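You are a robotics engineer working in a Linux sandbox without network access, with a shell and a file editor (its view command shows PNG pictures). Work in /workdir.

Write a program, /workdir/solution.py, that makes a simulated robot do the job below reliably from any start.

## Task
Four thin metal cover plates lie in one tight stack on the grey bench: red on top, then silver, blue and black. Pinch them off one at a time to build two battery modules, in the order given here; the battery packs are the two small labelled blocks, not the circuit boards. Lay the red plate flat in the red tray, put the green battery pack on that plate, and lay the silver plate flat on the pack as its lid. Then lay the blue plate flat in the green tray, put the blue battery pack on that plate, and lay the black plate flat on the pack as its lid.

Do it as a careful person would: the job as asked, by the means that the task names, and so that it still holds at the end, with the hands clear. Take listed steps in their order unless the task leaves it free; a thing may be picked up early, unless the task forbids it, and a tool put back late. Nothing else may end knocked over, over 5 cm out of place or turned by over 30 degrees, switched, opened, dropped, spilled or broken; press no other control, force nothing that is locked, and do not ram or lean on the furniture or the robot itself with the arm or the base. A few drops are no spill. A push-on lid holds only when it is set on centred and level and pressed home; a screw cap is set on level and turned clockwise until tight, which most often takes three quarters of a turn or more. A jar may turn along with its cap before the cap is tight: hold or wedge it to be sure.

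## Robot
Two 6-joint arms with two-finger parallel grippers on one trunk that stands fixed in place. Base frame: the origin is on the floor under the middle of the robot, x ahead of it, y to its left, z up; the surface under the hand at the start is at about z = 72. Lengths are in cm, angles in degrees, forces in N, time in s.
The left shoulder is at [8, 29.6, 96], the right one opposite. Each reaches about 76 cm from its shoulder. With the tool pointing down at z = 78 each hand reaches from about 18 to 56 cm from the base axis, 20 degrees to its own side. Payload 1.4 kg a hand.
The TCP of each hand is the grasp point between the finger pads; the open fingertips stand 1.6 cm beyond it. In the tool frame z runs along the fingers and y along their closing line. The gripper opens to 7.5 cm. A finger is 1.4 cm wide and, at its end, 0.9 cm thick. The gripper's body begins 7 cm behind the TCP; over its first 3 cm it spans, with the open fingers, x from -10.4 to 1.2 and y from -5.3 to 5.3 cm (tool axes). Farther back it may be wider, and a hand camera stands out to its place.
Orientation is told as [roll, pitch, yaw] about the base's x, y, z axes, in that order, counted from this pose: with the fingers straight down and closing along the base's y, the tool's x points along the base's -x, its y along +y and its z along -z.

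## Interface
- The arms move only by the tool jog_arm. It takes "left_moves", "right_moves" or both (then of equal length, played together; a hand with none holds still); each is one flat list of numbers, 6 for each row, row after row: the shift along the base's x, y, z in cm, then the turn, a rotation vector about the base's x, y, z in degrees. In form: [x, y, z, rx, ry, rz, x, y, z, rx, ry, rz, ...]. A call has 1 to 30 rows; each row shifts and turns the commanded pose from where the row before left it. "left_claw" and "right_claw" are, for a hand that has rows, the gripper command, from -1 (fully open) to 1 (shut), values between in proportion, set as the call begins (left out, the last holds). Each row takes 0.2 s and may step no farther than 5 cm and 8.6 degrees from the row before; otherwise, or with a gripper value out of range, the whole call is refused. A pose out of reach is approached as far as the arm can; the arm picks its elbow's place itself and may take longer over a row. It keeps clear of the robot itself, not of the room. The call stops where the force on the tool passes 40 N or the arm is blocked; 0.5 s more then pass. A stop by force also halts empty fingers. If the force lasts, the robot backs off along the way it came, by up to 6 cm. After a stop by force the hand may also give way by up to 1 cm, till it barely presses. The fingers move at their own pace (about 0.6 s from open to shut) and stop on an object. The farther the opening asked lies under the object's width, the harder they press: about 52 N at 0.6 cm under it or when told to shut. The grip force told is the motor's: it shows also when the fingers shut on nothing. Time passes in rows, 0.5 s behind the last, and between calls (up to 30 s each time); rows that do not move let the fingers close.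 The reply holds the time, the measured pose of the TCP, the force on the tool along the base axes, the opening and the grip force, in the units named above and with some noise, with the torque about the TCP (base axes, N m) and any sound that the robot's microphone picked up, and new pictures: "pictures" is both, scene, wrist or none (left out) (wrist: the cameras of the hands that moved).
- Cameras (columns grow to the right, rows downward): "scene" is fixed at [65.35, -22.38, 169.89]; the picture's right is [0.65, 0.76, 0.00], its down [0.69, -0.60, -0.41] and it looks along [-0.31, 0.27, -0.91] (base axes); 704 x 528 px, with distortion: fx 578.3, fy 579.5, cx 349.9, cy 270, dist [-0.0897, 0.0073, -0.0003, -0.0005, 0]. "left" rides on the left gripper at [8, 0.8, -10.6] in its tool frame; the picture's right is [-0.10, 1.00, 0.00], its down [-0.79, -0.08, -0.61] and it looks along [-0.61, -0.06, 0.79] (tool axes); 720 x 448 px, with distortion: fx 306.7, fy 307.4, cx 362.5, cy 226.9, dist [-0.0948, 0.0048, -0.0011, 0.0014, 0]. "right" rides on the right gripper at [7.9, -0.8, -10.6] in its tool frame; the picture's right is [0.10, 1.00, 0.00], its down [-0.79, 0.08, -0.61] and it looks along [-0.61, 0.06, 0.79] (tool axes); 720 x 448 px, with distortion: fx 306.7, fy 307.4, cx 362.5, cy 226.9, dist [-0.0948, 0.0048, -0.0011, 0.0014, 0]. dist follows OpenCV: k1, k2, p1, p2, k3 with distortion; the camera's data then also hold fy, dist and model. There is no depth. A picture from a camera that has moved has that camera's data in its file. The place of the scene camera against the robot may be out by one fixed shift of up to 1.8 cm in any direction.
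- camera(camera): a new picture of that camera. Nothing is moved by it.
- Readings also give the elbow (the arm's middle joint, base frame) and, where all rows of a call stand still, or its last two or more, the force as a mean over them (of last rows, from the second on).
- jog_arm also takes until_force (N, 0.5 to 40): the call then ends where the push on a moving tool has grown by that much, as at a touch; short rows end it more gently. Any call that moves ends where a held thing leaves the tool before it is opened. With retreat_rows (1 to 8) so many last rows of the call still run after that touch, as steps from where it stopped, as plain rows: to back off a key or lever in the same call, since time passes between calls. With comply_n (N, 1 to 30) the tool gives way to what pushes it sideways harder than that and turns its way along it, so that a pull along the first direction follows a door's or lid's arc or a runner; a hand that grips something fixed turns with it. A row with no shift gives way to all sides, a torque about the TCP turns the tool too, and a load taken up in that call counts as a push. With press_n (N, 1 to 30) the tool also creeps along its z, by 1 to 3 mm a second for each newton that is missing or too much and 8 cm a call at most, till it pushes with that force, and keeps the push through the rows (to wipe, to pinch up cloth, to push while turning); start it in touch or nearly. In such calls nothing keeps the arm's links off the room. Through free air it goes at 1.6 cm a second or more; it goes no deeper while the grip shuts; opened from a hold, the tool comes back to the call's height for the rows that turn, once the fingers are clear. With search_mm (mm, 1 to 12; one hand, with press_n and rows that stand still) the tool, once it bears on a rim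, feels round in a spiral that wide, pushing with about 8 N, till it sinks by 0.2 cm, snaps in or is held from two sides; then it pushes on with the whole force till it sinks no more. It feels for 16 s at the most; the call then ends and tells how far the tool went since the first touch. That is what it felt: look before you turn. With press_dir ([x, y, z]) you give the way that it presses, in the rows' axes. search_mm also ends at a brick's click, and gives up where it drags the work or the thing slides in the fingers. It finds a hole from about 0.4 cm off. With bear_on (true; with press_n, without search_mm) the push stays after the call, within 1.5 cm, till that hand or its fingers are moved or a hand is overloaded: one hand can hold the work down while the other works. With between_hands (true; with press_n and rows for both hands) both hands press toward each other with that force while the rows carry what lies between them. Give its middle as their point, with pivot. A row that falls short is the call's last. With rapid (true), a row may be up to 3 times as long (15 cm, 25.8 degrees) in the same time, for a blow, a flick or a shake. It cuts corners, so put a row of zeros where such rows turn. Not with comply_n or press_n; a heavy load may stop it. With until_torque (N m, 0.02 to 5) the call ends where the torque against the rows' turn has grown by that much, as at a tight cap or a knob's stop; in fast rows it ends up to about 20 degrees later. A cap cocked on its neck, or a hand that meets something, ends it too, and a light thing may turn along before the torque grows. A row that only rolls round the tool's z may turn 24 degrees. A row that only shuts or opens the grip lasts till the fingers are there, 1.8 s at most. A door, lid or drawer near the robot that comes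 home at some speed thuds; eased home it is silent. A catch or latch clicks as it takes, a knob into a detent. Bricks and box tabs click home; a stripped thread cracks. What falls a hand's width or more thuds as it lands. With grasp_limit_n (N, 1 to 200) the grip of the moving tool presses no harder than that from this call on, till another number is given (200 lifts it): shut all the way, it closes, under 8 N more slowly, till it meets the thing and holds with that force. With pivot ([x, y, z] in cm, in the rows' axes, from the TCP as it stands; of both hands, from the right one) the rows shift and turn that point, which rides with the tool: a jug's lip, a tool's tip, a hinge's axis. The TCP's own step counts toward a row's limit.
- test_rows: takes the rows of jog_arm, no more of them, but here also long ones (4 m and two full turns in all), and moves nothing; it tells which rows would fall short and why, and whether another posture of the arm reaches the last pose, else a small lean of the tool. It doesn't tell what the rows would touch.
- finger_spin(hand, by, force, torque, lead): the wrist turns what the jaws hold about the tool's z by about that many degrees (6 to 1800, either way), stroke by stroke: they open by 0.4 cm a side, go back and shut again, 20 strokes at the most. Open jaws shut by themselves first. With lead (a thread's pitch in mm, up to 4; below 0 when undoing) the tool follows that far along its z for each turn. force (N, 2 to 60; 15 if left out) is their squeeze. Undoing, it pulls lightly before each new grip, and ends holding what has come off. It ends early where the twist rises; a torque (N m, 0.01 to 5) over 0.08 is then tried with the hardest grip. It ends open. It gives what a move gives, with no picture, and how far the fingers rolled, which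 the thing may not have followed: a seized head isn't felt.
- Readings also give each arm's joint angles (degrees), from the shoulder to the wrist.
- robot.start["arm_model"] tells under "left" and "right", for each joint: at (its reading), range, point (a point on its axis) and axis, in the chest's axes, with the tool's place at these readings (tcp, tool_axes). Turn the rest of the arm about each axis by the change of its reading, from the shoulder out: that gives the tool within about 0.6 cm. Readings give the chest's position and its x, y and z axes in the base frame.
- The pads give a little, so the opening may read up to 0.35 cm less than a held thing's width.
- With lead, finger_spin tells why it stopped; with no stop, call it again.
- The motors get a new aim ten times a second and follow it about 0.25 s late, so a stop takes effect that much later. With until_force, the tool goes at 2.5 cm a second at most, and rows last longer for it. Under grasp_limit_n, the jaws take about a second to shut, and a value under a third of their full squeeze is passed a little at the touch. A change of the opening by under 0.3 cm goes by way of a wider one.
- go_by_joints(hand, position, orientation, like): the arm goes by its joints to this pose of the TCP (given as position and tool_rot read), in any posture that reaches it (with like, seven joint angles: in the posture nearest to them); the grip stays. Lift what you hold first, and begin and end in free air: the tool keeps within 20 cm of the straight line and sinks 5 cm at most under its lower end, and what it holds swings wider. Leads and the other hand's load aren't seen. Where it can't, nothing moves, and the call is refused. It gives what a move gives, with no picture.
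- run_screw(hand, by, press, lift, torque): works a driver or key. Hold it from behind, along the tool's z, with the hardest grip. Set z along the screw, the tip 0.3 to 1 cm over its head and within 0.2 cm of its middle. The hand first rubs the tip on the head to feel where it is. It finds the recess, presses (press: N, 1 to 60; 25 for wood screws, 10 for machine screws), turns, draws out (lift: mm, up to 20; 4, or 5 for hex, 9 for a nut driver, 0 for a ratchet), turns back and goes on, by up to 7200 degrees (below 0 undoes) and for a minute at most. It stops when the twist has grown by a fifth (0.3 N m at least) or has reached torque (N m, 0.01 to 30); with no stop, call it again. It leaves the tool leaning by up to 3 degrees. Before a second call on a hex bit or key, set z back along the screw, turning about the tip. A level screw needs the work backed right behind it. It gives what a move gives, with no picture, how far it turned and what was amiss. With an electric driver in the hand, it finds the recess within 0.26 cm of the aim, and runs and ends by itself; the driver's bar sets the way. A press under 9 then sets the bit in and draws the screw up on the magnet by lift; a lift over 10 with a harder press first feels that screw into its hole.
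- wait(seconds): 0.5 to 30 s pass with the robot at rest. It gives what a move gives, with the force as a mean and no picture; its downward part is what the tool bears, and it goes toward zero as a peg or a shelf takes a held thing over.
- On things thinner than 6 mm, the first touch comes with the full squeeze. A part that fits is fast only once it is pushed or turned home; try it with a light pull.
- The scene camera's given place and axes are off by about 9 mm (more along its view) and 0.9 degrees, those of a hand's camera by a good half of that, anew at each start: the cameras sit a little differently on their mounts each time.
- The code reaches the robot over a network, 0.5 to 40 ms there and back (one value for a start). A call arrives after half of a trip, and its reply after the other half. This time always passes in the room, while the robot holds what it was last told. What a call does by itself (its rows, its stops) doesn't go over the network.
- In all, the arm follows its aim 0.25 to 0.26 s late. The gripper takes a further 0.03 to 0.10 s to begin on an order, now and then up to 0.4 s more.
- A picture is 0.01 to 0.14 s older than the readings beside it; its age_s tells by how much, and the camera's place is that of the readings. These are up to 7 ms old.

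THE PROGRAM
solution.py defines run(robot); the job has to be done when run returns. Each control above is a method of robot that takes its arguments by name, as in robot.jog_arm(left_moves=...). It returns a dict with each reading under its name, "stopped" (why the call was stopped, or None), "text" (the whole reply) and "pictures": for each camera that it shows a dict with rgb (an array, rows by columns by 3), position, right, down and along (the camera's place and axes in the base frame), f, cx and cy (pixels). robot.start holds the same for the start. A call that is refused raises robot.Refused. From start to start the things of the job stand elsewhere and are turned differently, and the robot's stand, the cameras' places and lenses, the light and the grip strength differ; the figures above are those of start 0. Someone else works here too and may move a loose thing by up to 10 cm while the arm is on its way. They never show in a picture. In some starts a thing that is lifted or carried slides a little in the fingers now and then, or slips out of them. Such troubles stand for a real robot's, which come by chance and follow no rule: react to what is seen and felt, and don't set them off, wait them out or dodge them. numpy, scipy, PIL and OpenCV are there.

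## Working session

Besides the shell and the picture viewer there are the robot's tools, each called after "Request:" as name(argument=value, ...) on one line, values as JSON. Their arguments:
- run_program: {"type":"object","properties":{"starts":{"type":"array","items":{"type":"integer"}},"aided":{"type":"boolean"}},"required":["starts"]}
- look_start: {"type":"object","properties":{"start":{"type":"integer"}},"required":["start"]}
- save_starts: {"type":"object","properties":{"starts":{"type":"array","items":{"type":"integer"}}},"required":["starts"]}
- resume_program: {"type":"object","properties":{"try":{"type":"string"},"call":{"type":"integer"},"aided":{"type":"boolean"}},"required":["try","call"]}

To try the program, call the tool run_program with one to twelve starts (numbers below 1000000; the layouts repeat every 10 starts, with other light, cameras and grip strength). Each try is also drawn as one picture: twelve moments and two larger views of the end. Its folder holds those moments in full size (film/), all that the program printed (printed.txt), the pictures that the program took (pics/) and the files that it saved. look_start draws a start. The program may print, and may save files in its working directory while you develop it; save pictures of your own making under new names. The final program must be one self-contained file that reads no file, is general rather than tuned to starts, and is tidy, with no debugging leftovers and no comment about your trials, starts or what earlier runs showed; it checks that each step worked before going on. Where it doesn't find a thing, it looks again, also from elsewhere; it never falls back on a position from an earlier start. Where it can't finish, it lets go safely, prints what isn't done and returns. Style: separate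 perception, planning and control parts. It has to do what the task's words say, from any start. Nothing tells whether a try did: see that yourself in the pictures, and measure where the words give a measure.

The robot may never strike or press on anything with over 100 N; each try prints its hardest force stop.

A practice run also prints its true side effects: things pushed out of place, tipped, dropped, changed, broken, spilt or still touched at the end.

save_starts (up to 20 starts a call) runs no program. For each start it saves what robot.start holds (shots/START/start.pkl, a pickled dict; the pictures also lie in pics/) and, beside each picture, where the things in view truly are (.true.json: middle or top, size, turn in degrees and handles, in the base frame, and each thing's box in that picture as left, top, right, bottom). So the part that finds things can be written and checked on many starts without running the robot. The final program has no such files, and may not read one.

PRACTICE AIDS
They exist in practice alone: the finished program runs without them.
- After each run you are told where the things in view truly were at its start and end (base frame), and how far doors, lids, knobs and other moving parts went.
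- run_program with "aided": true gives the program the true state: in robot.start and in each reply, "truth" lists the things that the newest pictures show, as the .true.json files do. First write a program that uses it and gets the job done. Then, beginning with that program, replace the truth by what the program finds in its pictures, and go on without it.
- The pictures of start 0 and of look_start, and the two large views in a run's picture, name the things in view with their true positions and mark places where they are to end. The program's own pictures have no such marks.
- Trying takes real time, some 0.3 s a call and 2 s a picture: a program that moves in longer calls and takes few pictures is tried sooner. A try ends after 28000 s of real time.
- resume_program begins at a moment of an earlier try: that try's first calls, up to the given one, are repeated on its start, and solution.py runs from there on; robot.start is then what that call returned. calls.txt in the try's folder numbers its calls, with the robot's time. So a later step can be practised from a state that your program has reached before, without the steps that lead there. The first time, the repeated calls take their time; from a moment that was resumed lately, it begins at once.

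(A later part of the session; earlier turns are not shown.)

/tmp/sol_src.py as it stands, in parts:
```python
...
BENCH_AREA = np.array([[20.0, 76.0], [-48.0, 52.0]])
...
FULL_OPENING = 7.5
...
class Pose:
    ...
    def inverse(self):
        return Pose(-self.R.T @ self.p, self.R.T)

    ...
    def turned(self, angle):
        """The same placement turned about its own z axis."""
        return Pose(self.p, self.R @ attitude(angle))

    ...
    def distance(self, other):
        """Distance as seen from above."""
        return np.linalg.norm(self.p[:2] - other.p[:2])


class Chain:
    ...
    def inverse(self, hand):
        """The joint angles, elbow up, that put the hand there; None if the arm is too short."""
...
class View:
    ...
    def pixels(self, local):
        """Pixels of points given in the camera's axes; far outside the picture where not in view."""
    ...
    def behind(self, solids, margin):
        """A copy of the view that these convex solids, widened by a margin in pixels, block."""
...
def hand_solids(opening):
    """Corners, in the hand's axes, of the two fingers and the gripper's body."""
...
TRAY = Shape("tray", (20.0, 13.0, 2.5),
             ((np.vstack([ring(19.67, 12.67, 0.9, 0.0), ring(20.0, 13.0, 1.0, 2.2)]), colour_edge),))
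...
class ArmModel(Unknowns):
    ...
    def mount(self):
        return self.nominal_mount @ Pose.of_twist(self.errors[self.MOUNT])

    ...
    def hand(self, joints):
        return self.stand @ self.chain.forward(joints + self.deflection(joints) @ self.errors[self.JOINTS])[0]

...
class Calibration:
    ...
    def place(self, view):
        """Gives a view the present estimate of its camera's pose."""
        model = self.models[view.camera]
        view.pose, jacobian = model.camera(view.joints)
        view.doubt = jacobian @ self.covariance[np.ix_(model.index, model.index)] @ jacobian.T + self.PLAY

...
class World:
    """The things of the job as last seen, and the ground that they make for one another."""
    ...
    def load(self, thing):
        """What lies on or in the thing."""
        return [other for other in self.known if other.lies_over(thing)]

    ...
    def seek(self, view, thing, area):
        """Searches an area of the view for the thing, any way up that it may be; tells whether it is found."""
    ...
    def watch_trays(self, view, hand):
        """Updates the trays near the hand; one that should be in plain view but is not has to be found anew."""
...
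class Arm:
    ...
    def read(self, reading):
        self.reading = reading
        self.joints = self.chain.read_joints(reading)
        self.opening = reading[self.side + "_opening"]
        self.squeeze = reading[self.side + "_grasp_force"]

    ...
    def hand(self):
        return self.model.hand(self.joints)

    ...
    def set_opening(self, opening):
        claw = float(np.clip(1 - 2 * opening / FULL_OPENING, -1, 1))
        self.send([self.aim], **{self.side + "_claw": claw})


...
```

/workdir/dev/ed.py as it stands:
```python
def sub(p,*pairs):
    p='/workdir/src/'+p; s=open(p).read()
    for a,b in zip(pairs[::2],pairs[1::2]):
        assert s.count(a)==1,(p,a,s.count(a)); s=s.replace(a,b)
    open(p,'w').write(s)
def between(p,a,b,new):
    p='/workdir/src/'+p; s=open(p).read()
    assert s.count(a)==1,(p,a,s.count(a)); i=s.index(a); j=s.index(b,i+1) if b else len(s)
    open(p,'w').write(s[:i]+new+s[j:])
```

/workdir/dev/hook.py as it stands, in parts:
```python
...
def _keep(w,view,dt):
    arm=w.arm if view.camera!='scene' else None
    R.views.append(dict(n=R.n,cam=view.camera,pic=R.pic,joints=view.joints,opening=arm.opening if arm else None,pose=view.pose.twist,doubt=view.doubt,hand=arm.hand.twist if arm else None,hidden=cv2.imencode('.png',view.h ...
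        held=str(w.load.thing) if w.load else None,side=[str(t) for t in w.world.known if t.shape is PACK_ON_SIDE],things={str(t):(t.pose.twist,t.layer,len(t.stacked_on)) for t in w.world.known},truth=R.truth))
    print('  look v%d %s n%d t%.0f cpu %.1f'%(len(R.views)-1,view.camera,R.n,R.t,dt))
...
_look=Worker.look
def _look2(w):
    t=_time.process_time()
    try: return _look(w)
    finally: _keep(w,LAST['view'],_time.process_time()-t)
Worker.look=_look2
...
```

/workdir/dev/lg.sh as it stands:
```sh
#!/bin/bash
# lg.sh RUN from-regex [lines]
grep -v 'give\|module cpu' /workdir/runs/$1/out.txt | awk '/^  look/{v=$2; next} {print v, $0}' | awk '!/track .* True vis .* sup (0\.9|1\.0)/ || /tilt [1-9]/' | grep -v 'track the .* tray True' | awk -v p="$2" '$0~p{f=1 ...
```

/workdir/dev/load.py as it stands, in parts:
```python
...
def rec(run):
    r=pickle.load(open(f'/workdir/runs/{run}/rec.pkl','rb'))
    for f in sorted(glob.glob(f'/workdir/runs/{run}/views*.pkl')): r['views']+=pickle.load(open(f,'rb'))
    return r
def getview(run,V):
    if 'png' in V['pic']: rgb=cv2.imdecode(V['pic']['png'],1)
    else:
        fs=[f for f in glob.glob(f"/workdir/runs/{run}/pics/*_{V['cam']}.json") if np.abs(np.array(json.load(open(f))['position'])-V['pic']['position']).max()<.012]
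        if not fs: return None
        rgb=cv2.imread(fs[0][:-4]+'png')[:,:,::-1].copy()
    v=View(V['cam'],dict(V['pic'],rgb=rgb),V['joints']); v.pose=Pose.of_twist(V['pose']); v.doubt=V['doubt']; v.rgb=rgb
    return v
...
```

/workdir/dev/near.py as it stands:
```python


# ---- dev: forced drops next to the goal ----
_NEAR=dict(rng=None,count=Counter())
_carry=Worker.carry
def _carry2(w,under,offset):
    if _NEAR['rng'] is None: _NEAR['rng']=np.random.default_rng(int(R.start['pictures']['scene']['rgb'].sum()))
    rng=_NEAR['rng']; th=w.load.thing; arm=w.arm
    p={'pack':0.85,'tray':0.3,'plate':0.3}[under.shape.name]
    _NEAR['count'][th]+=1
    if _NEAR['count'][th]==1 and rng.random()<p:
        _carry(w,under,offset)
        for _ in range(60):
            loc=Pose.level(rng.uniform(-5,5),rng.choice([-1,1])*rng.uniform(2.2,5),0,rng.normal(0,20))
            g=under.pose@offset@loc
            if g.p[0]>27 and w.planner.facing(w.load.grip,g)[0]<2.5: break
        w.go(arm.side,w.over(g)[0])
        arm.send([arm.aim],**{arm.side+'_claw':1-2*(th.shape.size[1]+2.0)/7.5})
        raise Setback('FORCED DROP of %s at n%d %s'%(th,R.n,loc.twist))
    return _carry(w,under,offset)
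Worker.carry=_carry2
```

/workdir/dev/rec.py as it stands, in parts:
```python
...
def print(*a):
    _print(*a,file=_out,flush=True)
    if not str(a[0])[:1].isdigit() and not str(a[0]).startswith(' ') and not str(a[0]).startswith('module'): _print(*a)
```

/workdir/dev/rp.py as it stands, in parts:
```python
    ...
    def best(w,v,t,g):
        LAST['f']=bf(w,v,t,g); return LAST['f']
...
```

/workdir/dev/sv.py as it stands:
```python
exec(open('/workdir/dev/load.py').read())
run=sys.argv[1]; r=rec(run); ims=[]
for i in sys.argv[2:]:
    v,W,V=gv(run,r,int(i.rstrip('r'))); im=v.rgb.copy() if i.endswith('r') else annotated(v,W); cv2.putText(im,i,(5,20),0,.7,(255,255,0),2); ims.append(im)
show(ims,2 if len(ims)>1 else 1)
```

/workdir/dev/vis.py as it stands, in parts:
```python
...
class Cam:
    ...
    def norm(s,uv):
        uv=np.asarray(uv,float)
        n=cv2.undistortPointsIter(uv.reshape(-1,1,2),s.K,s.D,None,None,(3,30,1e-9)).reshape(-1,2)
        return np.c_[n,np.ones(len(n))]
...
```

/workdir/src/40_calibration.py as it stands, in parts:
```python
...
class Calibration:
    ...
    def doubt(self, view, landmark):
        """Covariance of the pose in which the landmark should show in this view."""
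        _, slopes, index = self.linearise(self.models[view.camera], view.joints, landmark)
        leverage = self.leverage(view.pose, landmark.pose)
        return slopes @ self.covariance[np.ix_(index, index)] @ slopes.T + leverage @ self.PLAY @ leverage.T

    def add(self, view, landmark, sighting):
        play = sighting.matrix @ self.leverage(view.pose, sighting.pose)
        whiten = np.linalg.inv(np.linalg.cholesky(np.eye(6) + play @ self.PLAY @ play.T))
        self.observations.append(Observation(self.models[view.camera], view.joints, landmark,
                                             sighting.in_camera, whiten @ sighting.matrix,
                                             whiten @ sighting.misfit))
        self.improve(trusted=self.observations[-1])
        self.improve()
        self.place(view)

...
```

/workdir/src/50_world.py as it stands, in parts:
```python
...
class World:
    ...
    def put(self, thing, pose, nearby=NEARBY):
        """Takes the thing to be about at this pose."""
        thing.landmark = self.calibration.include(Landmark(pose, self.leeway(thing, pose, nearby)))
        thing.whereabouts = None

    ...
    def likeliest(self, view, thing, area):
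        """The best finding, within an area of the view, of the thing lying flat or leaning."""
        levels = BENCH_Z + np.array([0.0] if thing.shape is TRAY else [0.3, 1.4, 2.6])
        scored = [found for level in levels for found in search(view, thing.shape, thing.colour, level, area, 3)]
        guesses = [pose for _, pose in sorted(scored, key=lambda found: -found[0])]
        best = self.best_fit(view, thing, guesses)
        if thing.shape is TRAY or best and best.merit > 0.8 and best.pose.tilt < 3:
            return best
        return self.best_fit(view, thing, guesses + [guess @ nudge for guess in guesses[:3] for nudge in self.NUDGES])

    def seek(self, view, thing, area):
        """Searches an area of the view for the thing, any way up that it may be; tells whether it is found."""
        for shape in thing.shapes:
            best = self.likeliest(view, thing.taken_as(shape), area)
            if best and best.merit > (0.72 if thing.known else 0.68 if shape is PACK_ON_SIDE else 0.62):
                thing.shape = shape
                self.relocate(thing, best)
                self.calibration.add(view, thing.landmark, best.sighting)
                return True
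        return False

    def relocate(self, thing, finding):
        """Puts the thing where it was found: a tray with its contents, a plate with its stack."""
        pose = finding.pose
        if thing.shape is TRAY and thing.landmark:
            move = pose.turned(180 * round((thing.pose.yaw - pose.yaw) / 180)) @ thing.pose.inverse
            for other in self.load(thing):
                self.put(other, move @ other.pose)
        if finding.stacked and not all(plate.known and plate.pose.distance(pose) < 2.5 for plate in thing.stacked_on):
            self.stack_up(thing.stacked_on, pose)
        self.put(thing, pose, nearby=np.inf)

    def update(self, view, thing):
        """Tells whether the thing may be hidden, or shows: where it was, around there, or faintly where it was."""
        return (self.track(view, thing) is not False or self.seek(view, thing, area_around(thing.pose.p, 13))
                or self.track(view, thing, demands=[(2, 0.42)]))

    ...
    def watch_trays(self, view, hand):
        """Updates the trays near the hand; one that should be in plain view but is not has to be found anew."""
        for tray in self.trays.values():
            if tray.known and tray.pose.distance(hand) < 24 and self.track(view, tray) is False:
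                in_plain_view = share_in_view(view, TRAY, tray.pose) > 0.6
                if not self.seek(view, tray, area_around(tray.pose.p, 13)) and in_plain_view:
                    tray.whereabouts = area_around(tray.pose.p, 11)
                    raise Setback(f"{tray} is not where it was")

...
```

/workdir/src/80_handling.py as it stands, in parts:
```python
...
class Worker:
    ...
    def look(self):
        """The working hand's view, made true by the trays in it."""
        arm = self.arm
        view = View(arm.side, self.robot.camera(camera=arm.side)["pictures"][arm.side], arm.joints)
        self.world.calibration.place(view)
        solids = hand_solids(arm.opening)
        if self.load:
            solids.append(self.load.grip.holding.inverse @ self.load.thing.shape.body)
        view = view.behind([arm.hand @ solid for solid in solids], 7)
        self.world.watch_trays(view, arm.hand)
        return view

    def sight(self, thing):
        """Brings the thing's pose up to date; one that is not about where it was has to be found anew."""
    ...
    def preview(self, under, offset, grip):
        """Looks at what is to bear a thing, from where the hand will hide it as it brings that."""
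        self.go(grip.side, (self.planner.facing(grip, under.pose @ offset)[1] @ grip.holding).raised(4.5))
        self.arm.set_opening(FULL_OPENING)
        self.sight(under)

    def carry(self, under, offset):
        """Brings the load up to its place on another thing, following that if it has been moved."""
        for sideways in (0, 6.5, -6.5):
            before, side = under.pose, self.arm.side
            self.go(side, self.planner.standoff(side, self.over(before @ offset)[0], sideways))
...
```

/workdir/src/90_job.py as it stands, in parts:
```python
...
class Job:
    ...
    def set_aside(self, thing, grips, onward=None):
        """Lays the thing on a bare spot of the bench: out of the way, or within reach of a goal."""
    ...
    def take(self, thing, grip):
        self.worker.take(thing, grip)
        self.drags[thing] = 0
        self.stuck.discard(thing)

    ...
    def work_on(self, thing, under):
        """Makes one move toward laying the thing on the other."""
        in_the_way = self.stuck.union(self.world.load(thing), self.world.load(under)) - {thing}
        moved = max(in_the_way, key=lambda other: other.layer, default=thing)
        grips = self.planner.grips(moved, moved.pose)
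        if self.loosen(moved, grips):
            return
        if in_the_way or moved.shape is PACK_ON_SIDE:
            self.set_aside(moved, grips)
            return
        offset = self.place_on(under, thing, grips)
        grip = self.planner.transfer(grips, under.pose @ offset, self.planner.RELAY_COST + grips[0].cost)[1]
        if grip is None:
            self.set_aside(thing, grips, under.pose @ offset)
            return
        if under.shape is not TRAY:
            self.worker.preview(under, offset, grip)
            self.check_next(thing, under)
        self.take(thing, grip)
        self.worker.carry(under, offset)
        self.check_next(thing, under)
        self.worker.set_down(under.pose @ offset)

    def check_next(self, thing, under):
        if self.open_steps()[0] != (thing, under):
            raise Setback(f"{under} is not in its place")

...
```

View /workdir/pics/a.png

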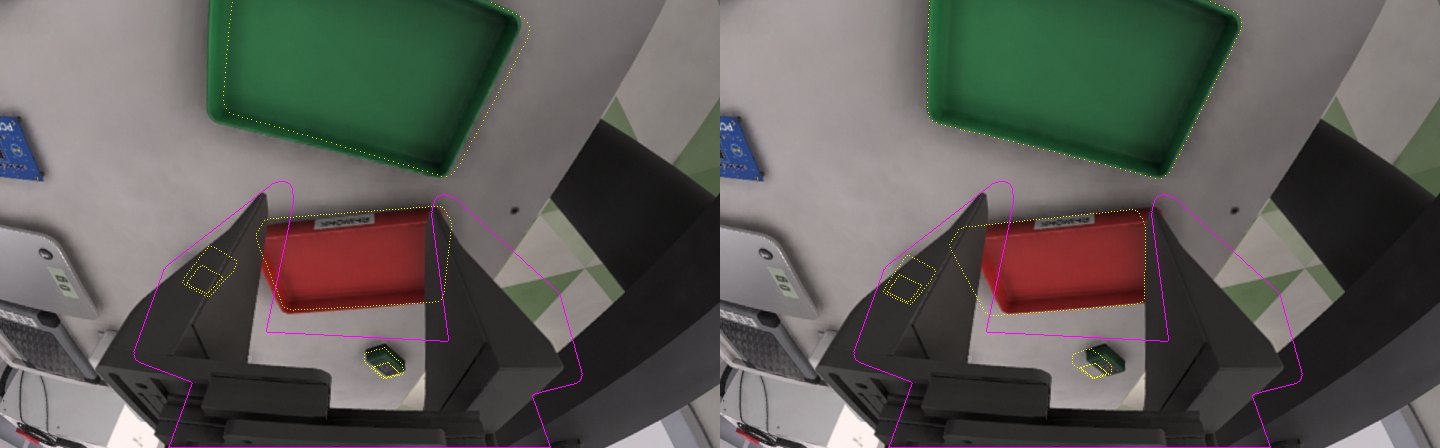

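```bash
cd /workdir; cp -r src bak/src_h; cat > dev/s2.py <<'EOF'
exec(open('/workdir/dev/load.py').read())
# mount doubt and mask offset over time
for run in sys.argv[1:]:
    r=rec(run); W=World(r['start'])
    for i,V in enumerate(r['views'][:12]):
        v=getview(run,V); v.hidden=cv2.imdecode(V['hidden'],0); W.calibration.place(v)
        if v.camera=='scene':
            if i==0:
                for t in W.trays.values(): W.seek(v,t,BENCH_AREA)
            continue
        m=W.calibration.models[v.camera]; idx=m.index[m.MOUNT]
        C=W.calibration.covariance[np.ix_(idx,idx)]
        tips=np.array([[0,3.75,0],[0,-3.75,0]])
        print(i,v.camera,np.sqrt(np.diag(C)),v.pixels(m.mount.inverse@tips).ravel())
        W.watch_trays(v,m.hand(v.joints))
EOF
python3 dev/s2.py 038_start216 036_start200; ls runs | tr '\n' ' '
```

```text
1 left [0.3  0.3  0.3  0.35 0.35 0.35] [441.03 196.55 284.04 209.47]
2 left [0.3  0.3  0.3  0.35 0.35 0.35] [440.95 196.76 284.16 209.6 ]
3 left [0.23 0.24 0.22 0.33 0.32 0.34] [442.62 204.62 289.11 216.83]
4 left [0.17 0.19 0.19 0.25 0.29 0.33] [447.94 202.92 295.67 214.93]
5 left [0.14 0.18 0.18 0.23 0.27 0.31] [447.87 201.41 295.66 213.36]
6 right [0.3  0.3  0.3  0.35 0.35 0.35] [440.13 209.23 285.14 196.51]
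7 right [0.3  0.3  0.3  0.34 0.35 0.35] [439.24 209.93 284.16 197.22]
8 right [0.23 0.25 0.23 0.32 0.33 0.34] [429.8  214.28 273.13 201.64]
9 right [0.21 0.21 0.22 0.31 0.31 0.34] [429.84 214.92 273.03 202.35]
10 right [0.16 0.18 0.2  0.28 0.29 0.32] [428.05 214.25 271.51 201.63]
11 right [0.15 0.17 0.18 0.25 0.28 0.31] [427.59 213.66 271.04 200.91]
1 left [0.3  0.3  0.3  0.35 0.35 0.35] [441.11 198.81 284.46 211.59]
2 left [0.3  0.3  0.3  0.34 0.35 0.35] [441.   199.12 284.55 211.84]
3 left [0.23 0.24 0.23 0.32 0.32 0.34] [440.83 203.31 286.45 215.66]
4 left [0.16 0.18 0.18 0.26 0.29 0.32] [440.8  199.29 285.46 211.73]
5 left [0.15 0.17 0.18 0.25 0.29 0.32] [439.34 199.06 283.64 211.43]
6 right [0.3  0.3  0.3  0.35 0.35 0.35] [441.86 207.41 285.75 194.53]
7 right [0.3  0.29 0.3  0.35 0.35 0.35] [441.73 207.42 285.29 194.45]
8 right [0.23 0.24 0.22 0.32 0.33 0.34] [444.84 202.72 286.81 189.44]
9 right [0.17 0.18 0.19 0.26 0.3  0.33] [451.32 198.17 290.66 184.6 ]
10 right [0.15 0.17 0.18 0.24 0.27 0.31] [452.11 199.06 291.04 185.51]
11 right [0.14 0.16 0.17 0.23 0.26 0.3 ] [452.31 198.87 291.06 185.29]
002_start0 003_start0 004_start0 004_start17 004_start27 004_start7 005_start1 006_start0 006_start2 006_start3 006_start4 006_start6 006_start9 007_start6 008_start6 008_start9 009_start6 009_start9 010_start3 010_start6 011_start2 011_start3 011_start6 012_start1 012_start3 012_start5 012_start8 013_start6 014_start6 015_start0 015_start1 015_start2 015_start3 015_start4 015_start9 016_start1 016_start5 016_start7 016_start8 017_start10 017_start11 017_start12 017_start5 018_start30 018_start31 018_start32 018_start33 018_start35 018_start38 019_start40 019_start41 019_start46 019_start48 020_start44 020_start47 020_start49 025_start100 025_start117 025_start157 025_start173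 025_start47 025_start49 026_start200 026_start201 026_start202 026_start203 026_start204 026_start205 026_start206 026_start207 026_start208 026_start209 027_start200 028_start200 029_start200 030_start200 031_start200 033_start203 034_start203 035_start200 035_start203 036_start200 036_start203 036_start206 036_start211 036_start214 036_start215 038_start216 
```

```bash
cd /workdir; cat > /tmp/e.py <<'EOF'
exec(open('/workdir/dev/ed.py').read())
sub('80_handling.py',
'''        view = view.behind([arm.hand @ solid for solid in solids], 7)
        self.world.watch_trays(view, arm.hand)
        return view
''','''        self.world.watch_trays(view.behind([arm.hand @ solid for solid in solids], 20), arm.hand)
        self.world.calibration.place(view)
        return view.behind([arm.hand @ solid for solid in solids], 7)
''')
sub('50_world.py',
'''        """Updates the trays near the hand; one that should be in plain view but is not has to be found anew."""
        for tray in self.trays.values():
            if tray.known and tray.pose.distance(hand) < 24 and self.track(view, tray) is False:
''','''        """Updates the trays near the hand; one that should be in plain view but is not has to be found anew."""
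        near = [tray for tray in self.trays.values() if tray.known and tray.pose.distance(hand) < 24]
        for tray in sorted(near, key=lambda tray: tray.pose.distance(hand)):
            if self.track(view, tray) is False:
''',
'''        guesses = [pose for _, pose in sorted(scored, key=lambda found: -found[0])]
''','''        heading = thing.pose.yaw if thing.landmark else 0.0
        guesses = [pose.turned(180 * round((heading - pose.yaw) / 180))
                   for _, pose in sorted(scored, key=lambda found: -found[0])]
''',
'''                thing.shape = shape
                self.relocate(thing, best)
''','''                unmoved = shape is TRAY and thing.known and self.calibration.explains(view, thing.landmark, best.sighting)
                if not unmoved:
                    thing.shape = shape
                    self.relocate(thing, best)
''',
'''            move = pose.turned(180 * round((thing.pose.yaw - pose.yaw) / 180)) @ thing.pose.inverse
            for other in self.load(thing):
                self.put(other, move @ other.pose)
''','''            for other in self.load(thing):
                self.put(other, pose @ thing.pose.inverse @ other.pose)
''')
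sub('40_calibration.py',
'''    def add(self, view, landmark, sighting):
''','''    def explains(self, view, landmark, sighting):
        """Whether the errors that are still in doubt can account for where the landmark was sighted."""
        residual = sighting.matrix @ (sighting.pose.inverse @ landmark.pose).twist - sighting.misfit
        spread = np.eye(6) + sighting.matrix @ self.doubt(view, landmark) @ sighting.matrix.T
        return residual @ np.linalg.solve(spread, residual) < 25

    def add(self, view, landmark, sighting):
''')
EOF
python3 /tmp/e.py
python3 - <<'EOF'
p='/workdir/dev/hook.py'; s=open(p).read()
s=s.replace('''    try: return _look(w)
    finally: _keep(w,LAST['view'],_time.process_time()-t)''','''    try:
        LAST['view']=_look(w); return LAST['view']
    finally: _keep(w,LAST['view'],_time.process_time()-t)''')
open(p,'w').write(s)
EOF
cat > dev/s3.py <<'EOF'
exec(open('/workdir/dev/rp.py').read())
M=int(sys.argv[1]); G=globals(); LOG=[]
tr,sk,rl=World.track,World.seek,World.relocate; fo=fit_outline; LAST={}
def fit_outline(*a):
    LAST['s']=fo(*a); return LAST['s']
def track(w,v,t,**k):
    r=tr(w,v,t,**k); s=LAST.get('s')
    if r is not None: LOG.append('%s%s%.0f'%(t.colour[0],'' if r else '!',100*s.support if s else 0) if not r or s.support<.85 else '.')
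    return r
def rel(w,t,f): LOG.append('RELOC'); rl(w,t,f)
World.track=track; World.relocate=rel
for run in sys.argv[2:]:
    run=os.path.basename(run)
    if not os.path.exists(f'/workdir/runs/{run}/rec.pkl'): continue
    try: r=rec(run)
    except Exception as e: continue
    if len(r['views'])<11 or 'joints' not in r['views'][1] or r['views'][0]['cam']!='scene': continue
    W=World(r['start']); 
    try:
      for i,V in enumerate(r['views'][:11]):
        v=getview(run,V)
        if v is None: LOG.append('none'); continue
        W.calibration.place(v)
        if v.camera=='scene':
            if i==0:
                for t in W.trays.values(): W.seek(v,t,BENCH_AREA)
                LOG.clear()
            continue
        h=W.calibration.models[v.camera].hand(v.joints); LOG.append('|')
        W.watch_trays(v.behind([h@s for s in hand_solids(V['opening'])],M),h)
    except Setback as e: LOG.append(str(e))
    print(run,''.join(LOG))
EOF
python3 dev/s3.py 20 runs/01[5-9]* runs/02[05]* runs/03[68]* 2>&1 | cut -c1-150
```

```text
015_start0 |..|..|.|.|.|..|..|..|..|.
015_start2 |.|..|.|.|.|.r76|..|.r82|.|.
015_start3 |..|.g82|..|..|.|..|..|..|.|.
015_start4 |..|.|..|..|.|..|..|..|.|.
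015_start9 |..|..|..|..|.|..|..|..|..|.
016_start1 |..|..|..|..|.|..|.r83|.r81|.|.
016_start5 |..|..|..|..|.|.r83|.r83|.r84|.|.
016_start7 |..|..|..|.g81|.|..|..|..|.r82|.
016_start8 |.g79|.g!64|.g84|..|.|..|..|..|.|.
017_start10 |..|..|.|.|r!0RELOC|..|..|..|..|.
017_start11 |..|..|..|..|.|..|.r83|.r79|.|.
017_start12 |.g!65|r!48.|.|.|.|.r69|.|..|.|.
017_start5 |..|..|..|..|.|.r82|.r83|.r84|.|.
018_start30 |..|..|.|.|.|..|..|..|..|.
018_start31 |..|..|..|..|.|..|.r82|.r78|.|.
018_start32 |.|..|.|.|.|.r77|.|..|.|.
018_start33 |.g82|.g82|.g84|..|.|..|..|..|.|.
018_start35 |..|..|..|..|.|.r77|..|.r84|.|.
018_start38 |.g81|.g!64|.g85|..|.|..|..|..|.|.
019_start40 |..|..|.|.|.|..|..|..|..|.
019_start41 |..|..|..|..|.|..|.r83|.r79|.|.
019_start46 |..|..|..|..|.|.r77|.r83|..|.|.
019_start48 |.g77|.g72|.g83|..|.|..|..|..|.|.
020_start44 |..|.|..|..|.|..|..|..|.|.
020_start47 |..|..|..|r!36g!68|r!0RELOC|..|.r80|..|..|.
020_start49 |..|..|..|..|.|..|..|..|.|.
025_start100 |..|..|.|.|.|..|..|..|..|.
025_start117 |..|..|..|..|.|.r82|.r83|..|..|.
025_start157 |..|..|..|..|r!64|.r84|..|..|.r83|.
025_start173 |.g84|.g84|..|..|.|..|..|..|.|.
025_start47 |..|..|..|..|.|..|.r79|..|.r84|.
025_start49 |..|..|..|..|.|..|..|..|.|.
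036_start200 |..|..|.|.|.|..|..|..|..|.
036_start203 |r!41g83|.g82|.g85|..|.|..|..|..|.|.
036_start206 |..|..|..|..|.|.r77|.r83|..|.|.
036_start211 |..|..|..|..|.|..|.r82|.r79|.|.
036_start214 |..|g85|..|..|.|..|..|..|.|.
036_start215 |..|..|..|..|.|.r79|..|..|.r78|.r84
038_start216 |..|..|..|..|.|.r76|.r84|..|.|.
```

```bash
cd /workdir; cat > dev/s4.py <<'EOF'
exec(open('/workdir/dev/load.py').read())
# when does the mover act? jumps in the true poses between views
for run in sys.argv[1:]:
    run=os.path.basename(run)
    try: r=rec(run)
    except Exception: continue
    last={}; out=[]
    for i,V in enumerate(r['views']):
        for t in V.get('truth') or []:
            if 'centre' not in t or not any(k in t['name'] for k in ('tray','pack')): continue
            c=np.array(t['centre']); k=t['name']
            if k in last and 'tray' in k and np.linalg.norm(c-last[k])>1.2: out.append('v%d %s %s %.1f'%(i,V['cam'],k,np.linalg.norm(c-last[k])))
            last[k]=c
    if out: print(run,out[:6])
EOF
python3 dev/s4.py runs/01[5-9]* runs/02[05]* runs/03[68]* | cut -c1-220; python3 dev/s1.py 020_start47 8 | cut -c1-150;  python3 dev/s1.py 036_start203 4 | cut -c1-150
```

```text
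015_start4 ['v11 right green pass tray 6.2']
017_start10 ['v5 left red rework tray 10.0']
018_start33 ['v36 left green pass tray 4.2']
019_start41 ['v46 left red rework tray 1.3']
020_start47 ['v5 left red rework tray 7.7', 'v139 left red rework tray 2.1']
036_start214 ['v58 left red rework tray 3.8', 'v69 left red rework tray 1.3', 'v113 right green pass tray 2.5']
v 0 scene
   seek the red tray True merit 1.00 vis 1.00 at [41.92  6.8  72.  ] yaw 0 tilt 0
   seek the green tray True merit 1.00 vis 1.00 at [41.12 -8.57 72.  ] yaw 0 tilt 0
   seek the green pack True merit 1.00 vis 1.00 at [33.19 20.18 72.  ] yaw 135 tilt 0
   seek the blue pack True merit 1.00 vis 1.00 at [49.19 24.86 72.  ] yaw -78 tilt 0
   seek the red plate True merit 1.05 vis 1.00 at [ 43.31 -22.5   72.6 ] yaw 90 tilt 0
v 1 left
     ('red', array([0.21, 0.14])) ('green', array([0.22, 0.15])) ('red', array([0.29, 0.02]))
v 2 left
     ('red', array([0.55, 0.12])) ('green', array([0.49, 0.2 ])) ('red', array([0.47, 0.03]))
v 3 left
     ('red', array([0.  , 0.32])) ('green', array([-0.01,  0.39])) ('red', array([0.02, 0.22]))
v 4 left
   track the red tray False vis 0.39 sup 0.37 sur 5 [42.    7.32 72.  ] yaw -0 tilt 0
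   seek the red tray False merit 0.57 vis 0.68 at [48.34  6.89 72.  ] yaw 0 tilt 0
   track the green tray False vis 0.30 sup 0.60 sur 8 [41.99 -7.61 72.  ] yaw -0 tilt 0
   seek the green tray False merit 0.31 vis 0.82 at [47.31 -5.36 72.  ] yaw 90 tilt 0
     ('red', array([0.  , 0.32])) ('green', array([-0.01,  0.39])) ('red', array([0.02, 0.22]))
v 5 left
   track the red tray False  [42.    7.32 72.  ] yaw -0 tilt 0
   seek the red tray True merit 0.92 vis 0.77 at [49.85  9.3  72.  ] yaw 0 tilt 0
     ('red', array([0.32, 0.63])) ('green', array([0.04, 0.46])) ('red', array([0.05, 0.29]))
v 6 right
     ('red', array([-0.03,  0.67])) ('green', array([-0.16,  0.65])) ('red', array([-0.19,  0.48]))
v 7 right
     ('red', array([-0.18,  0.46])) ('green', array([-0.3 ,  0.48])) ('red', array([-0.35,  0.3 ]))
left [-0.14 -2.35  4.55 -6.92 -0.02  0.38  0.61 -0.68 -0.46 -1.56 -0.37 -0.57  0.11 -1.12  0.22  0.1   0.62  0.16 -0.47  0.05  0.  ]
right [ 0.32 -0.39  0.91  1.33 -1.19 -2.44  0.01 -0.16 -0.02  0.72  0.01 -0.19 -0.34 -0.73  0.46  0.21 -0.38 -0.32  0.05  0.19  0.03]
[-0.35  0.12  1.9  -0.29 -0.21  0.61]
v 0 scene
   seek the red tray True merit 1.00 vis 1.00 at [32.23 13.69 72.  ] yaw -4 tilt 0
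   seek the green tray True merit 1.00 vis 1.00 at [40.77 -3.25 72.  ] yaw 3 tilt 0
   seek the green pack True merit 0.76 vis 1.00 at [27.73 34.37 72.  ] yaw -148 tilt 0
   seek the blue pack True merit 0.90 vis 1.00 at [56.92 19.93 72.  ] yaw -25 tilt 0
   seek the red plate True merit 1.05 vis 1.00 at [ 43.59 -19.29  72.6 ] yaw 91 tilt 0
v 1 left
   track the red tray False vis 0.78 sup 0.42 sur 2 [31.92 13.3  72.  ] yaw -4 tilt 0
   seek the red tray True merit 0.96 vis 0.88 at [32.91  8.46 72.  ] yaw -7 tilt 0
     ('red', array([-1.03,  1.09])) ('green', array([-0.79,  1.22])) ('red', array([-0.61,  1.16]))
v 2 left
     ('red', array([-1.19,  0.72])) ('green', array([-0.94,  0.87])) ('red', array([-0.72,  0.84]))
v 3 left
     ('red', array([-1.35,  0.64])) ('green', array([-1.09,  0.79])) ('red', array([-0.84,  0.77]))
left [-0.19  0.37  1.04  2.9  -0.7   1.66 -0.01 -0.12 -0.07  0.55  0.58 -0.11  0.91 -0.66  0.27  0.08  0.22  0.35  0.08 -0.01 -0.06]
right [0. 0. 0. 0. 0. 0. 0. 0. 0. 0. 0. 0. 0. 0. 0. 0. 0. 0. 0. 0. 0.]
[-0.04  0.64  0.06 -0.74 -0.14 -0.03]Traceback (most recent call last):
  File "/workdir/dev/s1.py", line 23, in <module>
    show(ims)
    ~~~~^^^^^
  File "<string>", line 9, in show
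ValueError: max() iterable argument is empty
```

```bash
cd /workdir; dev/lg.sh 038_start216 'the red plate is not where it was' 400 | awk 'NR>75' | head -70
```

```text
v47 the red plate is not where it was
v47  FIND the red plate n193 [30.49 52.49 -4.1  17.9 ]
v48     seek the red plate  False cpu 3.7 merit 0.51 vis 0.87 at [35.93  8.36 74.51] 
v49     seek the red plate  False cpu 3.2 merit 0.45 vis 1.00 at [50.44  7.13 74.51] 
v50     seek the red plate  False cpu 4.0 merit 0.34 vis 0.97 at [50.34  6.64 74.51] 
v51     seek the red plate  False cpu 3.6 merit 0.29 vis 0.74 at [51.48  8.64 74.51] 
v52     seek the red plate  False cpu 4.3 merit 0.53 vis 0.79 at [37.29  4.14 74.51] 
v53     seek the red plate  False cpu 3.3 merit 0.53 vis 0.83 at [36.01  8.77 74.51] 
v54     seek the red plate  False cpu 4.0 merit 0.42 vis 1.00 at [50.26  6.9  74.52] 
v55     seek the red plate  False cpu 3.8 merit 0.38 vis 1.00 at [50.38  6.84 74.51] 
v56     seek the red plate  False cpu 4.0 merit 0.44 vis 1.00 at [50.42  6.56 74.51] 
v57     seek the red plate  False cpu 3.7 merit 0.25 vis 1.00 at [49.9  13.2  74.51] 
v58     seek the red plate  False cpu 4.0 merit 0.57 vis 0.83 at [37.26  3.95 74.51] 
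v59     seek the red plate  False cpu 4.0 merit 0.53 vis 0.84 at [35.93  8.5  74.5 ] 
v60     seek the red plate  False cpu 7.8 merit 0.58 vis 0.75 at [37.46  3.36 74.51] 
v60     track the red tray False vis 0.86 sup 0.34 sur 3 err [0.56 0.67 0.06] yaw -0 tilt 0/0
v60     seek the red tray  True cpu 1.1 merit 0.83 vis 0.86 at [41.76  8.19 72.  ] err [-1.32  0.18  0.05] yaw 1 tilt 0/0
v61     seek the red plate  False cpu 4.2 merit 0.50 vis 0.91 at [35.85  3.3  74.5 ] 
v62     seek the red plate  False cpu 4.8 merit 0.46 vis 1.00 at [48.13 12.6  74.5 ] 
v62     track the red tray False vis 0.62 sup 0.56 sur 4 err [-1.23  0.17  0.05] yaw 1 tilt 0/0
v62     seek the red tray  True cpu 1.0 merit 0.89 vis 0.67 at [43.58  8.55 72.  ] err [0.48 0.55 0.05] yaw -0 tilt 0/0
v63     seek the red plate  False cpu 3.9 merit 0.43 vis 1.00 at [51.29  8.7  74.5 ] 
v64     seek the red plate  False cpu 3.6 merit 0.17 vis 1.00 at [49.97 13.2  74.5 ] 
v64     track the red tray False vis 0.85 sup 0.30 sur 5 err [0.53 0.55 0.05] yaw -0 tilt 0/0
v64     seek the red tray  True cpu 1.0 merit 0.85 vis 0.86 at [41.6   8.26 72.  ] err [-1.49  0.26  0.05] yaw 1 tilt 0/0
v64     track the green tray False vis 0.77 sup 0.44 sur 9 err [0.59 0.7  0.06] yaw -0 tilt 0/0
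v64     seek the green tray  True cpu 1.0 merit 0.90 vis 0.71 at [ 46.15 -11.88  72.  ] err [-1.06  0.43  0.05] yaw 1 tilt 0/0
v65     seek the red plate  False cpu 3.9 merit 0.60 vis 0.75 at [33.9   7.75 74.51] 
v66     seek the red plate  False cpu 4.3 merit 0.55 vis 0.70 at [35.84  3.15 74.5 ] 
v66     track the red tray False vis 0.91 sup 0.57 sur 4 err [-1.38  0.22  0.05] yaw 1 tilt 0/0
v66     seek the red tray  True cpu 1.1 merit 0.96 vis 0.90 at [43.53  8.69 72.  ] err [0.44 0.69 0.05] yaw -0 tilt 0/0
v66     track the green tray False vis 0.55 sup 0.38 sur 3 err [-0.98  0.34  0.05] yaw 1 tilt 0/0
v66     seek the green tray  False cpu 0.2  
v67     seek the red plate  False cpu 4.1 merit 0.56 vis 0.82 at [35.83  8.54 74.5 ] 
v68     seek the red plate  False cpu 4.6 merit 0.34 vis 1.00 at [50.31  7.02 74.51] 
v68     track the red tray False vis 0.56 sup 0.45 sur 0 err [0.44 0.69 0.05] yaw -0 tilt 0/0
v68     seek the red tray  True cpu 1.0 merit 0.89 vis 0.67 at [41.72  8.15 72.  ] err [-1.38  0.16  0.05] yaw 1 tilt 0/0
v69     seek the red plate  False cpu 3.4 merit 0.52 vis 0.74 at [33.82  7.61 74.51] 
v69     track the red tray False vis 0.81 sup 0.44 sur 1 err [-1.38  0.16  0.05] yaw 1 tilt 0/0
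v69     seek the red tray  True cpu 1.0 merit 0.93 vis 0.80 at [43.67  8.74 72.  ] err [0.57 0.72 0.06] yaw -0 tilt 0/0
v70     seek the red plate  True cpu 3.8 merit 0.63 vis 0.60 at [37.29  4.18 74.5 ] err [-4.22 -2.8   2.1 ] yaw -15 tilt 0/0
v70     track the green tray False vis 0.70 sup 0.35 sur 11 err [-0.96  0.33  0.05] yaw 1 tilt 0/0
v70     seek the green tray  True cpu 0.9 merit 0.87 vis 0.64 at [ 47.88 -11.39  72.  ] err [0.68 0.9  0.05] yaw 0 tilt 0/0
v71     track the red plate False vis 0.82 sup 0.47 sur 3 err [-4.22 -2.78  2.1 ] yaw -15 tilt 0/0
v71     seek the red plate  False cpu 4.3 merit 0.48 vis 0.81 at [37.46  4.41 74.5 ] 
v71     track the red plate True vis 0.82 sup 0.44 sur 3 err [-4.1  -2.65  2.1 ] yaw -15 tilt 0/0
v72   dragplan the green pack   cpu 2.0 ('left', array([   0.  ,    0.62,    2.2 ,   -0.11,    0.05, -123.55]))
v72 DRAG the green pack n273 [41.83  7.75 72.6 ] tilt 0 to [43.74  9.36 72.4 ]
v74  FIND the green pack n284 [39.74 47.74  5.36 13.36]
v75     seek the green pack  True cpu 2.7 merit 1.00 vis 1.00 at [43.62  9.25 72.4 ] err [ 0.63  0.65 -0.2 ] yaw -0 tilt 0/0
v76     track the red plate False vis 0.71 sup 0.38 sur 1 err [-4.13 -2.66  2.1 ] yaw -15 tilt 0/0
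v76     seek the red plate  False cpu 3.5 merit 0.41 vis 1.00 at [39.32  3.35 74.49] 
v76 ASIDE the green pack False
v77   spare cpu 1.1 [ 39.  21.  72.   0.   0. 135.]
v77  TAKE the green pack n291 t850 left deep risk 0.8 strain 0.0 [  0.     0.     0.84  -0.   -10.99 179.66]
v79   clasp True n298 t866 [-0.12  0.02  0.18  0.05 -0.05  0.06] 3.82 55.6
v79   let go n305 t878 [-0.06 -0.15  0.25 -0.27  0.3  -0.14]
v80   RESULT the green pack [ 0.14  0.28 -0.   -0.   -0.02 -0.06]
v80  TAKE the red plate n310 t884 left shallow risk 0.6 strain 0.0 [  0.    0.    0.1   0.    0.  180. ]
v81     track the red plate False vis 1.00 sup 0.39 sur 1 err [-4.11 -2.65  2.1 ] yaw -15 tilt 0/0
v81     seek the red plate  True cpu 2.4 merit 0.98 vis 0.94 at [42.07  7.73 72.4 ] err [ 0.55  0.75 -0.01] yaw -1 tilt 0/0
v81 the red plate is not where it was
v81  FIND the red plate n313 [38.05 46.05  3.75 11.75]
v82     seek the red plate  True cpu 2.1 merit 0.99 vis 0.98 at [42.18  7.82 72.4 ] err [ 0.66  0.83 -0.  ] yaw -0 tilt 0/0
v84  TAKE the green pack n321 t918 left deep risk 0.0 strain 0.0 [  0.    0.    0.6   0.    0.  180. ]
v86   clasp True n328 t933 [-0.19 -0.1   0.1   0.09  0.16 -0.11] 3.74 34.3
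v87   let go n336 t948 [-0.1  -0.11  0.01 -0.11  0.22 -0.  ]
v88   RESULT the green pack [ 0.17  0.15  0.   -0.01 -0.05 -0.19]
v88     track the red tray False vis 0.62 sup 0.42 sur 11 err [0.55 0.7  0.07] yaw -0 tilt 0/0
v88     seek the red tray  True cpu 1.4 merit 0.86 vis 0.59 at [41.79  8.47 72.  ] err [-1.31  0.47  0.05] yaw 1 tilt 0/0
```

```bash
cd /workdir; dev/lg.sh 038_start216 'the red plate is not where it was' 400 | awk 'NR>58 && NR<=77'; python3 dev/sv.py 038_start216 47 48
```

```text
v41     track the red tray False vis 0.65 sup 0.53 sur 11 err [-1.29  0.45  0.05] yaw 1 tilt 0/0
v41     seek the red tray  True cpu 0.8 merit 0.89 vis 0.68 at [43.57  8.55 72.  ] err [0.46 0.55 0.05] yaw -0 tilt 0/0
v42     seek the green pack  True cpu 2.1 merit 1.00 vis 1.00 at [41.76  7.48 72.61] err [0.47 0.58 0.01] yaw 0 tilt 0/0
v43     track the red plate False  err [ 0.08 -0.05 -0.  ] yaw -1 tilt 0/0
v43     seek the red plate  False cpu 3.9 merit 0.34 vis 0.68 at [37.52  4.33 74.5 ] 
v43     track the red tray False vis 0.75 sup 0.49 sur 9 err [0.53 0.66 0.05] yaw 0 tilt 0/0
v43     seek the red tray  True cpu 0.8 merit 0.91 vis 0.72 at [41.78  8.45 72.  ] err [-1.32  0.46  0.05] yaw 1 tilt 0/0
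v44 the green pack is not where it was
v44  FIND the green pack n183 [36.02 44.02  3.4  11.4 ]
v44     track the red tray False vis 0.64 sup 0.55 sur 9 err [-1.32  0.45  0.05] yaw 1 tilt 0/0
v44     seek the red tray  True cpu 0.8 merit 0.89 vis 0.68 at [43.54  8.6  72.  ] err [0.44 0.6  0.05] yaw -0 tilt 0/0
v45     seek the green pack  True cpu 2.5 merit 1.00 vis 1.00 at [41.73  7.53 72.61] err [0.44 0.62 0.01] yaw 0 tilt 0/0
v46     track the red plate False  err [-0.01 -0.1  -0.  ] yaw -2 tilt 0/0
v46     seek the red plate  False cpu 3.9 merit 0.36 vis 0.75 at [37.52  4.35 74.5 ] 
v47     track the red plate False  err [-0.01 -0.1  -0.  ] yaw -2 tilt 0/0
v47     seek the red plate  False cpu 4.7 merit 0.49 vis 0.93 at [35.97  8.6  74.51] 
v47     track the red plate False  err [-0.01 -0.1  -0.  ] yaw -2 tilt 0/0
v47 the red plate is not where it was
v47  FIND the red plate n193 [30.49 52.49 -4.1  17.9 ]
```

View /workdir/pics/a.png

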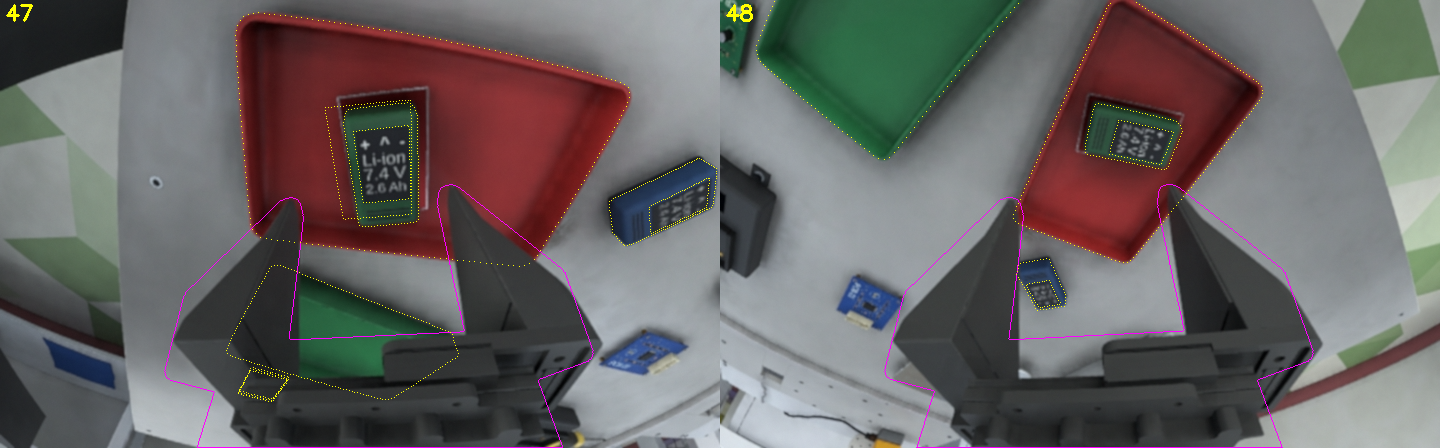

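```bash
cd /workdir; cat > /tmp/e.py <<'EOF'
exec(open('/workdir/dev/ed.py').read())
sub('80_handling.py',
'''        """Looks at what is to bear a thing, from where the hand will hide it as it brings that."""
''','''        """Looks at what is to bear a thing, from where the hand will hide it as it brings that.
        Tells whether it is where expected; if not, it has to be uncovered first."""
''',
'''        self.arm.set_opening(FULL_OPENING)
        self.sight(under)

    def carry''','''        self.arm.set_opening(FULL_OPENING)
        if self.world.load(under):
            return self.world.update(self.look(), under)
        self.sight(under)
        return True

    def carry''')
sub('90_job.py',
'''        if grip is None:
            self.set_aside(thing, grips, under.pose @ offset)
            return
        if under.shape is not TRAY:
            self.worker.preview(under, offset, grip)
            self.check_next(thing, under)
        self.take(thing, grip)
''','''        if grip is None or under.shape is not TRAY and not self.worker.preview(under, offset, grip):
            self.set_aside(thing, grips, under.pose @ offset)
            return
        self.check_next(thing, under)
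        self.take(thing, grip)
''')
sub('50_world.py',
'''                unmoved = shape is TRAY and thing.known and self.calibration.explains(view, thing.landmark, best.sighting)
                if not unmoved:
                    thing.shape = shape
''','''                if not (shape is TRAY and thing.known and self.calibration.explains(view, thing.landmark, best.sighting)):
                    thing.shape = shape
''')
EOF
python3 /tmp/e.py; awk 'length>120{print FILENAME": "FNR": "length}' src/*.py; grep -n "def seek" -A14 src/50_world.py
```

```text
src/50_world.py: 260: 122
255:    def seek(self, view, thing, area):
256-        """Searches an area of the view for the thing, any way up that it may be; tells whether it is found."""
257-        for shape in thing.shapes:
258-            best = self.likeliest(view, thing.taken_as(shape), area)
259-            if best and best.merit > (0.72 if thing.known else 0.68 if shape is PACK_ON_SIDE else 0.62):
260-                if not (shape is TRAY and thing.known and self.calibration.explains(view, thing.landmark, best.sighting)):
261-                    thing.shape = shape
262-                    self.relocate(thing, best)
263-                self.calibration.add(view, thing.landmark, best.sighting)
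264-                return True
265-        return False
266-
267-    def relocate(self, thing, finding):
268-        """Puts the thing where it was found: a tray with its contents, a plate with its stack."""
269-        pose = finding.pose
```

```bash
cd /workdir; cat > /tmp/e.py <<'EOF'
exec(open('/workdir/dev/ed.py').read())
sub('50_world.py',
'''                if not (shape is TRAY and thing.known and self.calibration.explains(view, thing.landmark, best.sighting)):
                    thing.shape = shape
                    self.relocate(thing, best)
''','''                thing.shape = shape
                if not (shape is TRAY and thing.known and self.calibration.explains(view, thing, best.sighting)):
                    self.relocate(thing, best)
''')
sub('50_world.py','self.calibration.explains(view, thing, best.sighting)):','self.calibration.fits(view, thing.landmark, best.sighting)):')
sub('40_calibration.py','def explains(','def fits(')
EOF
python3 /tmp/e.py; awk 'length>120{print FILENAME": "FNR": "length}' src/*.py; ./build.sh dev/rec.py dev/hook.py dev/near.py
```

```text
built
```

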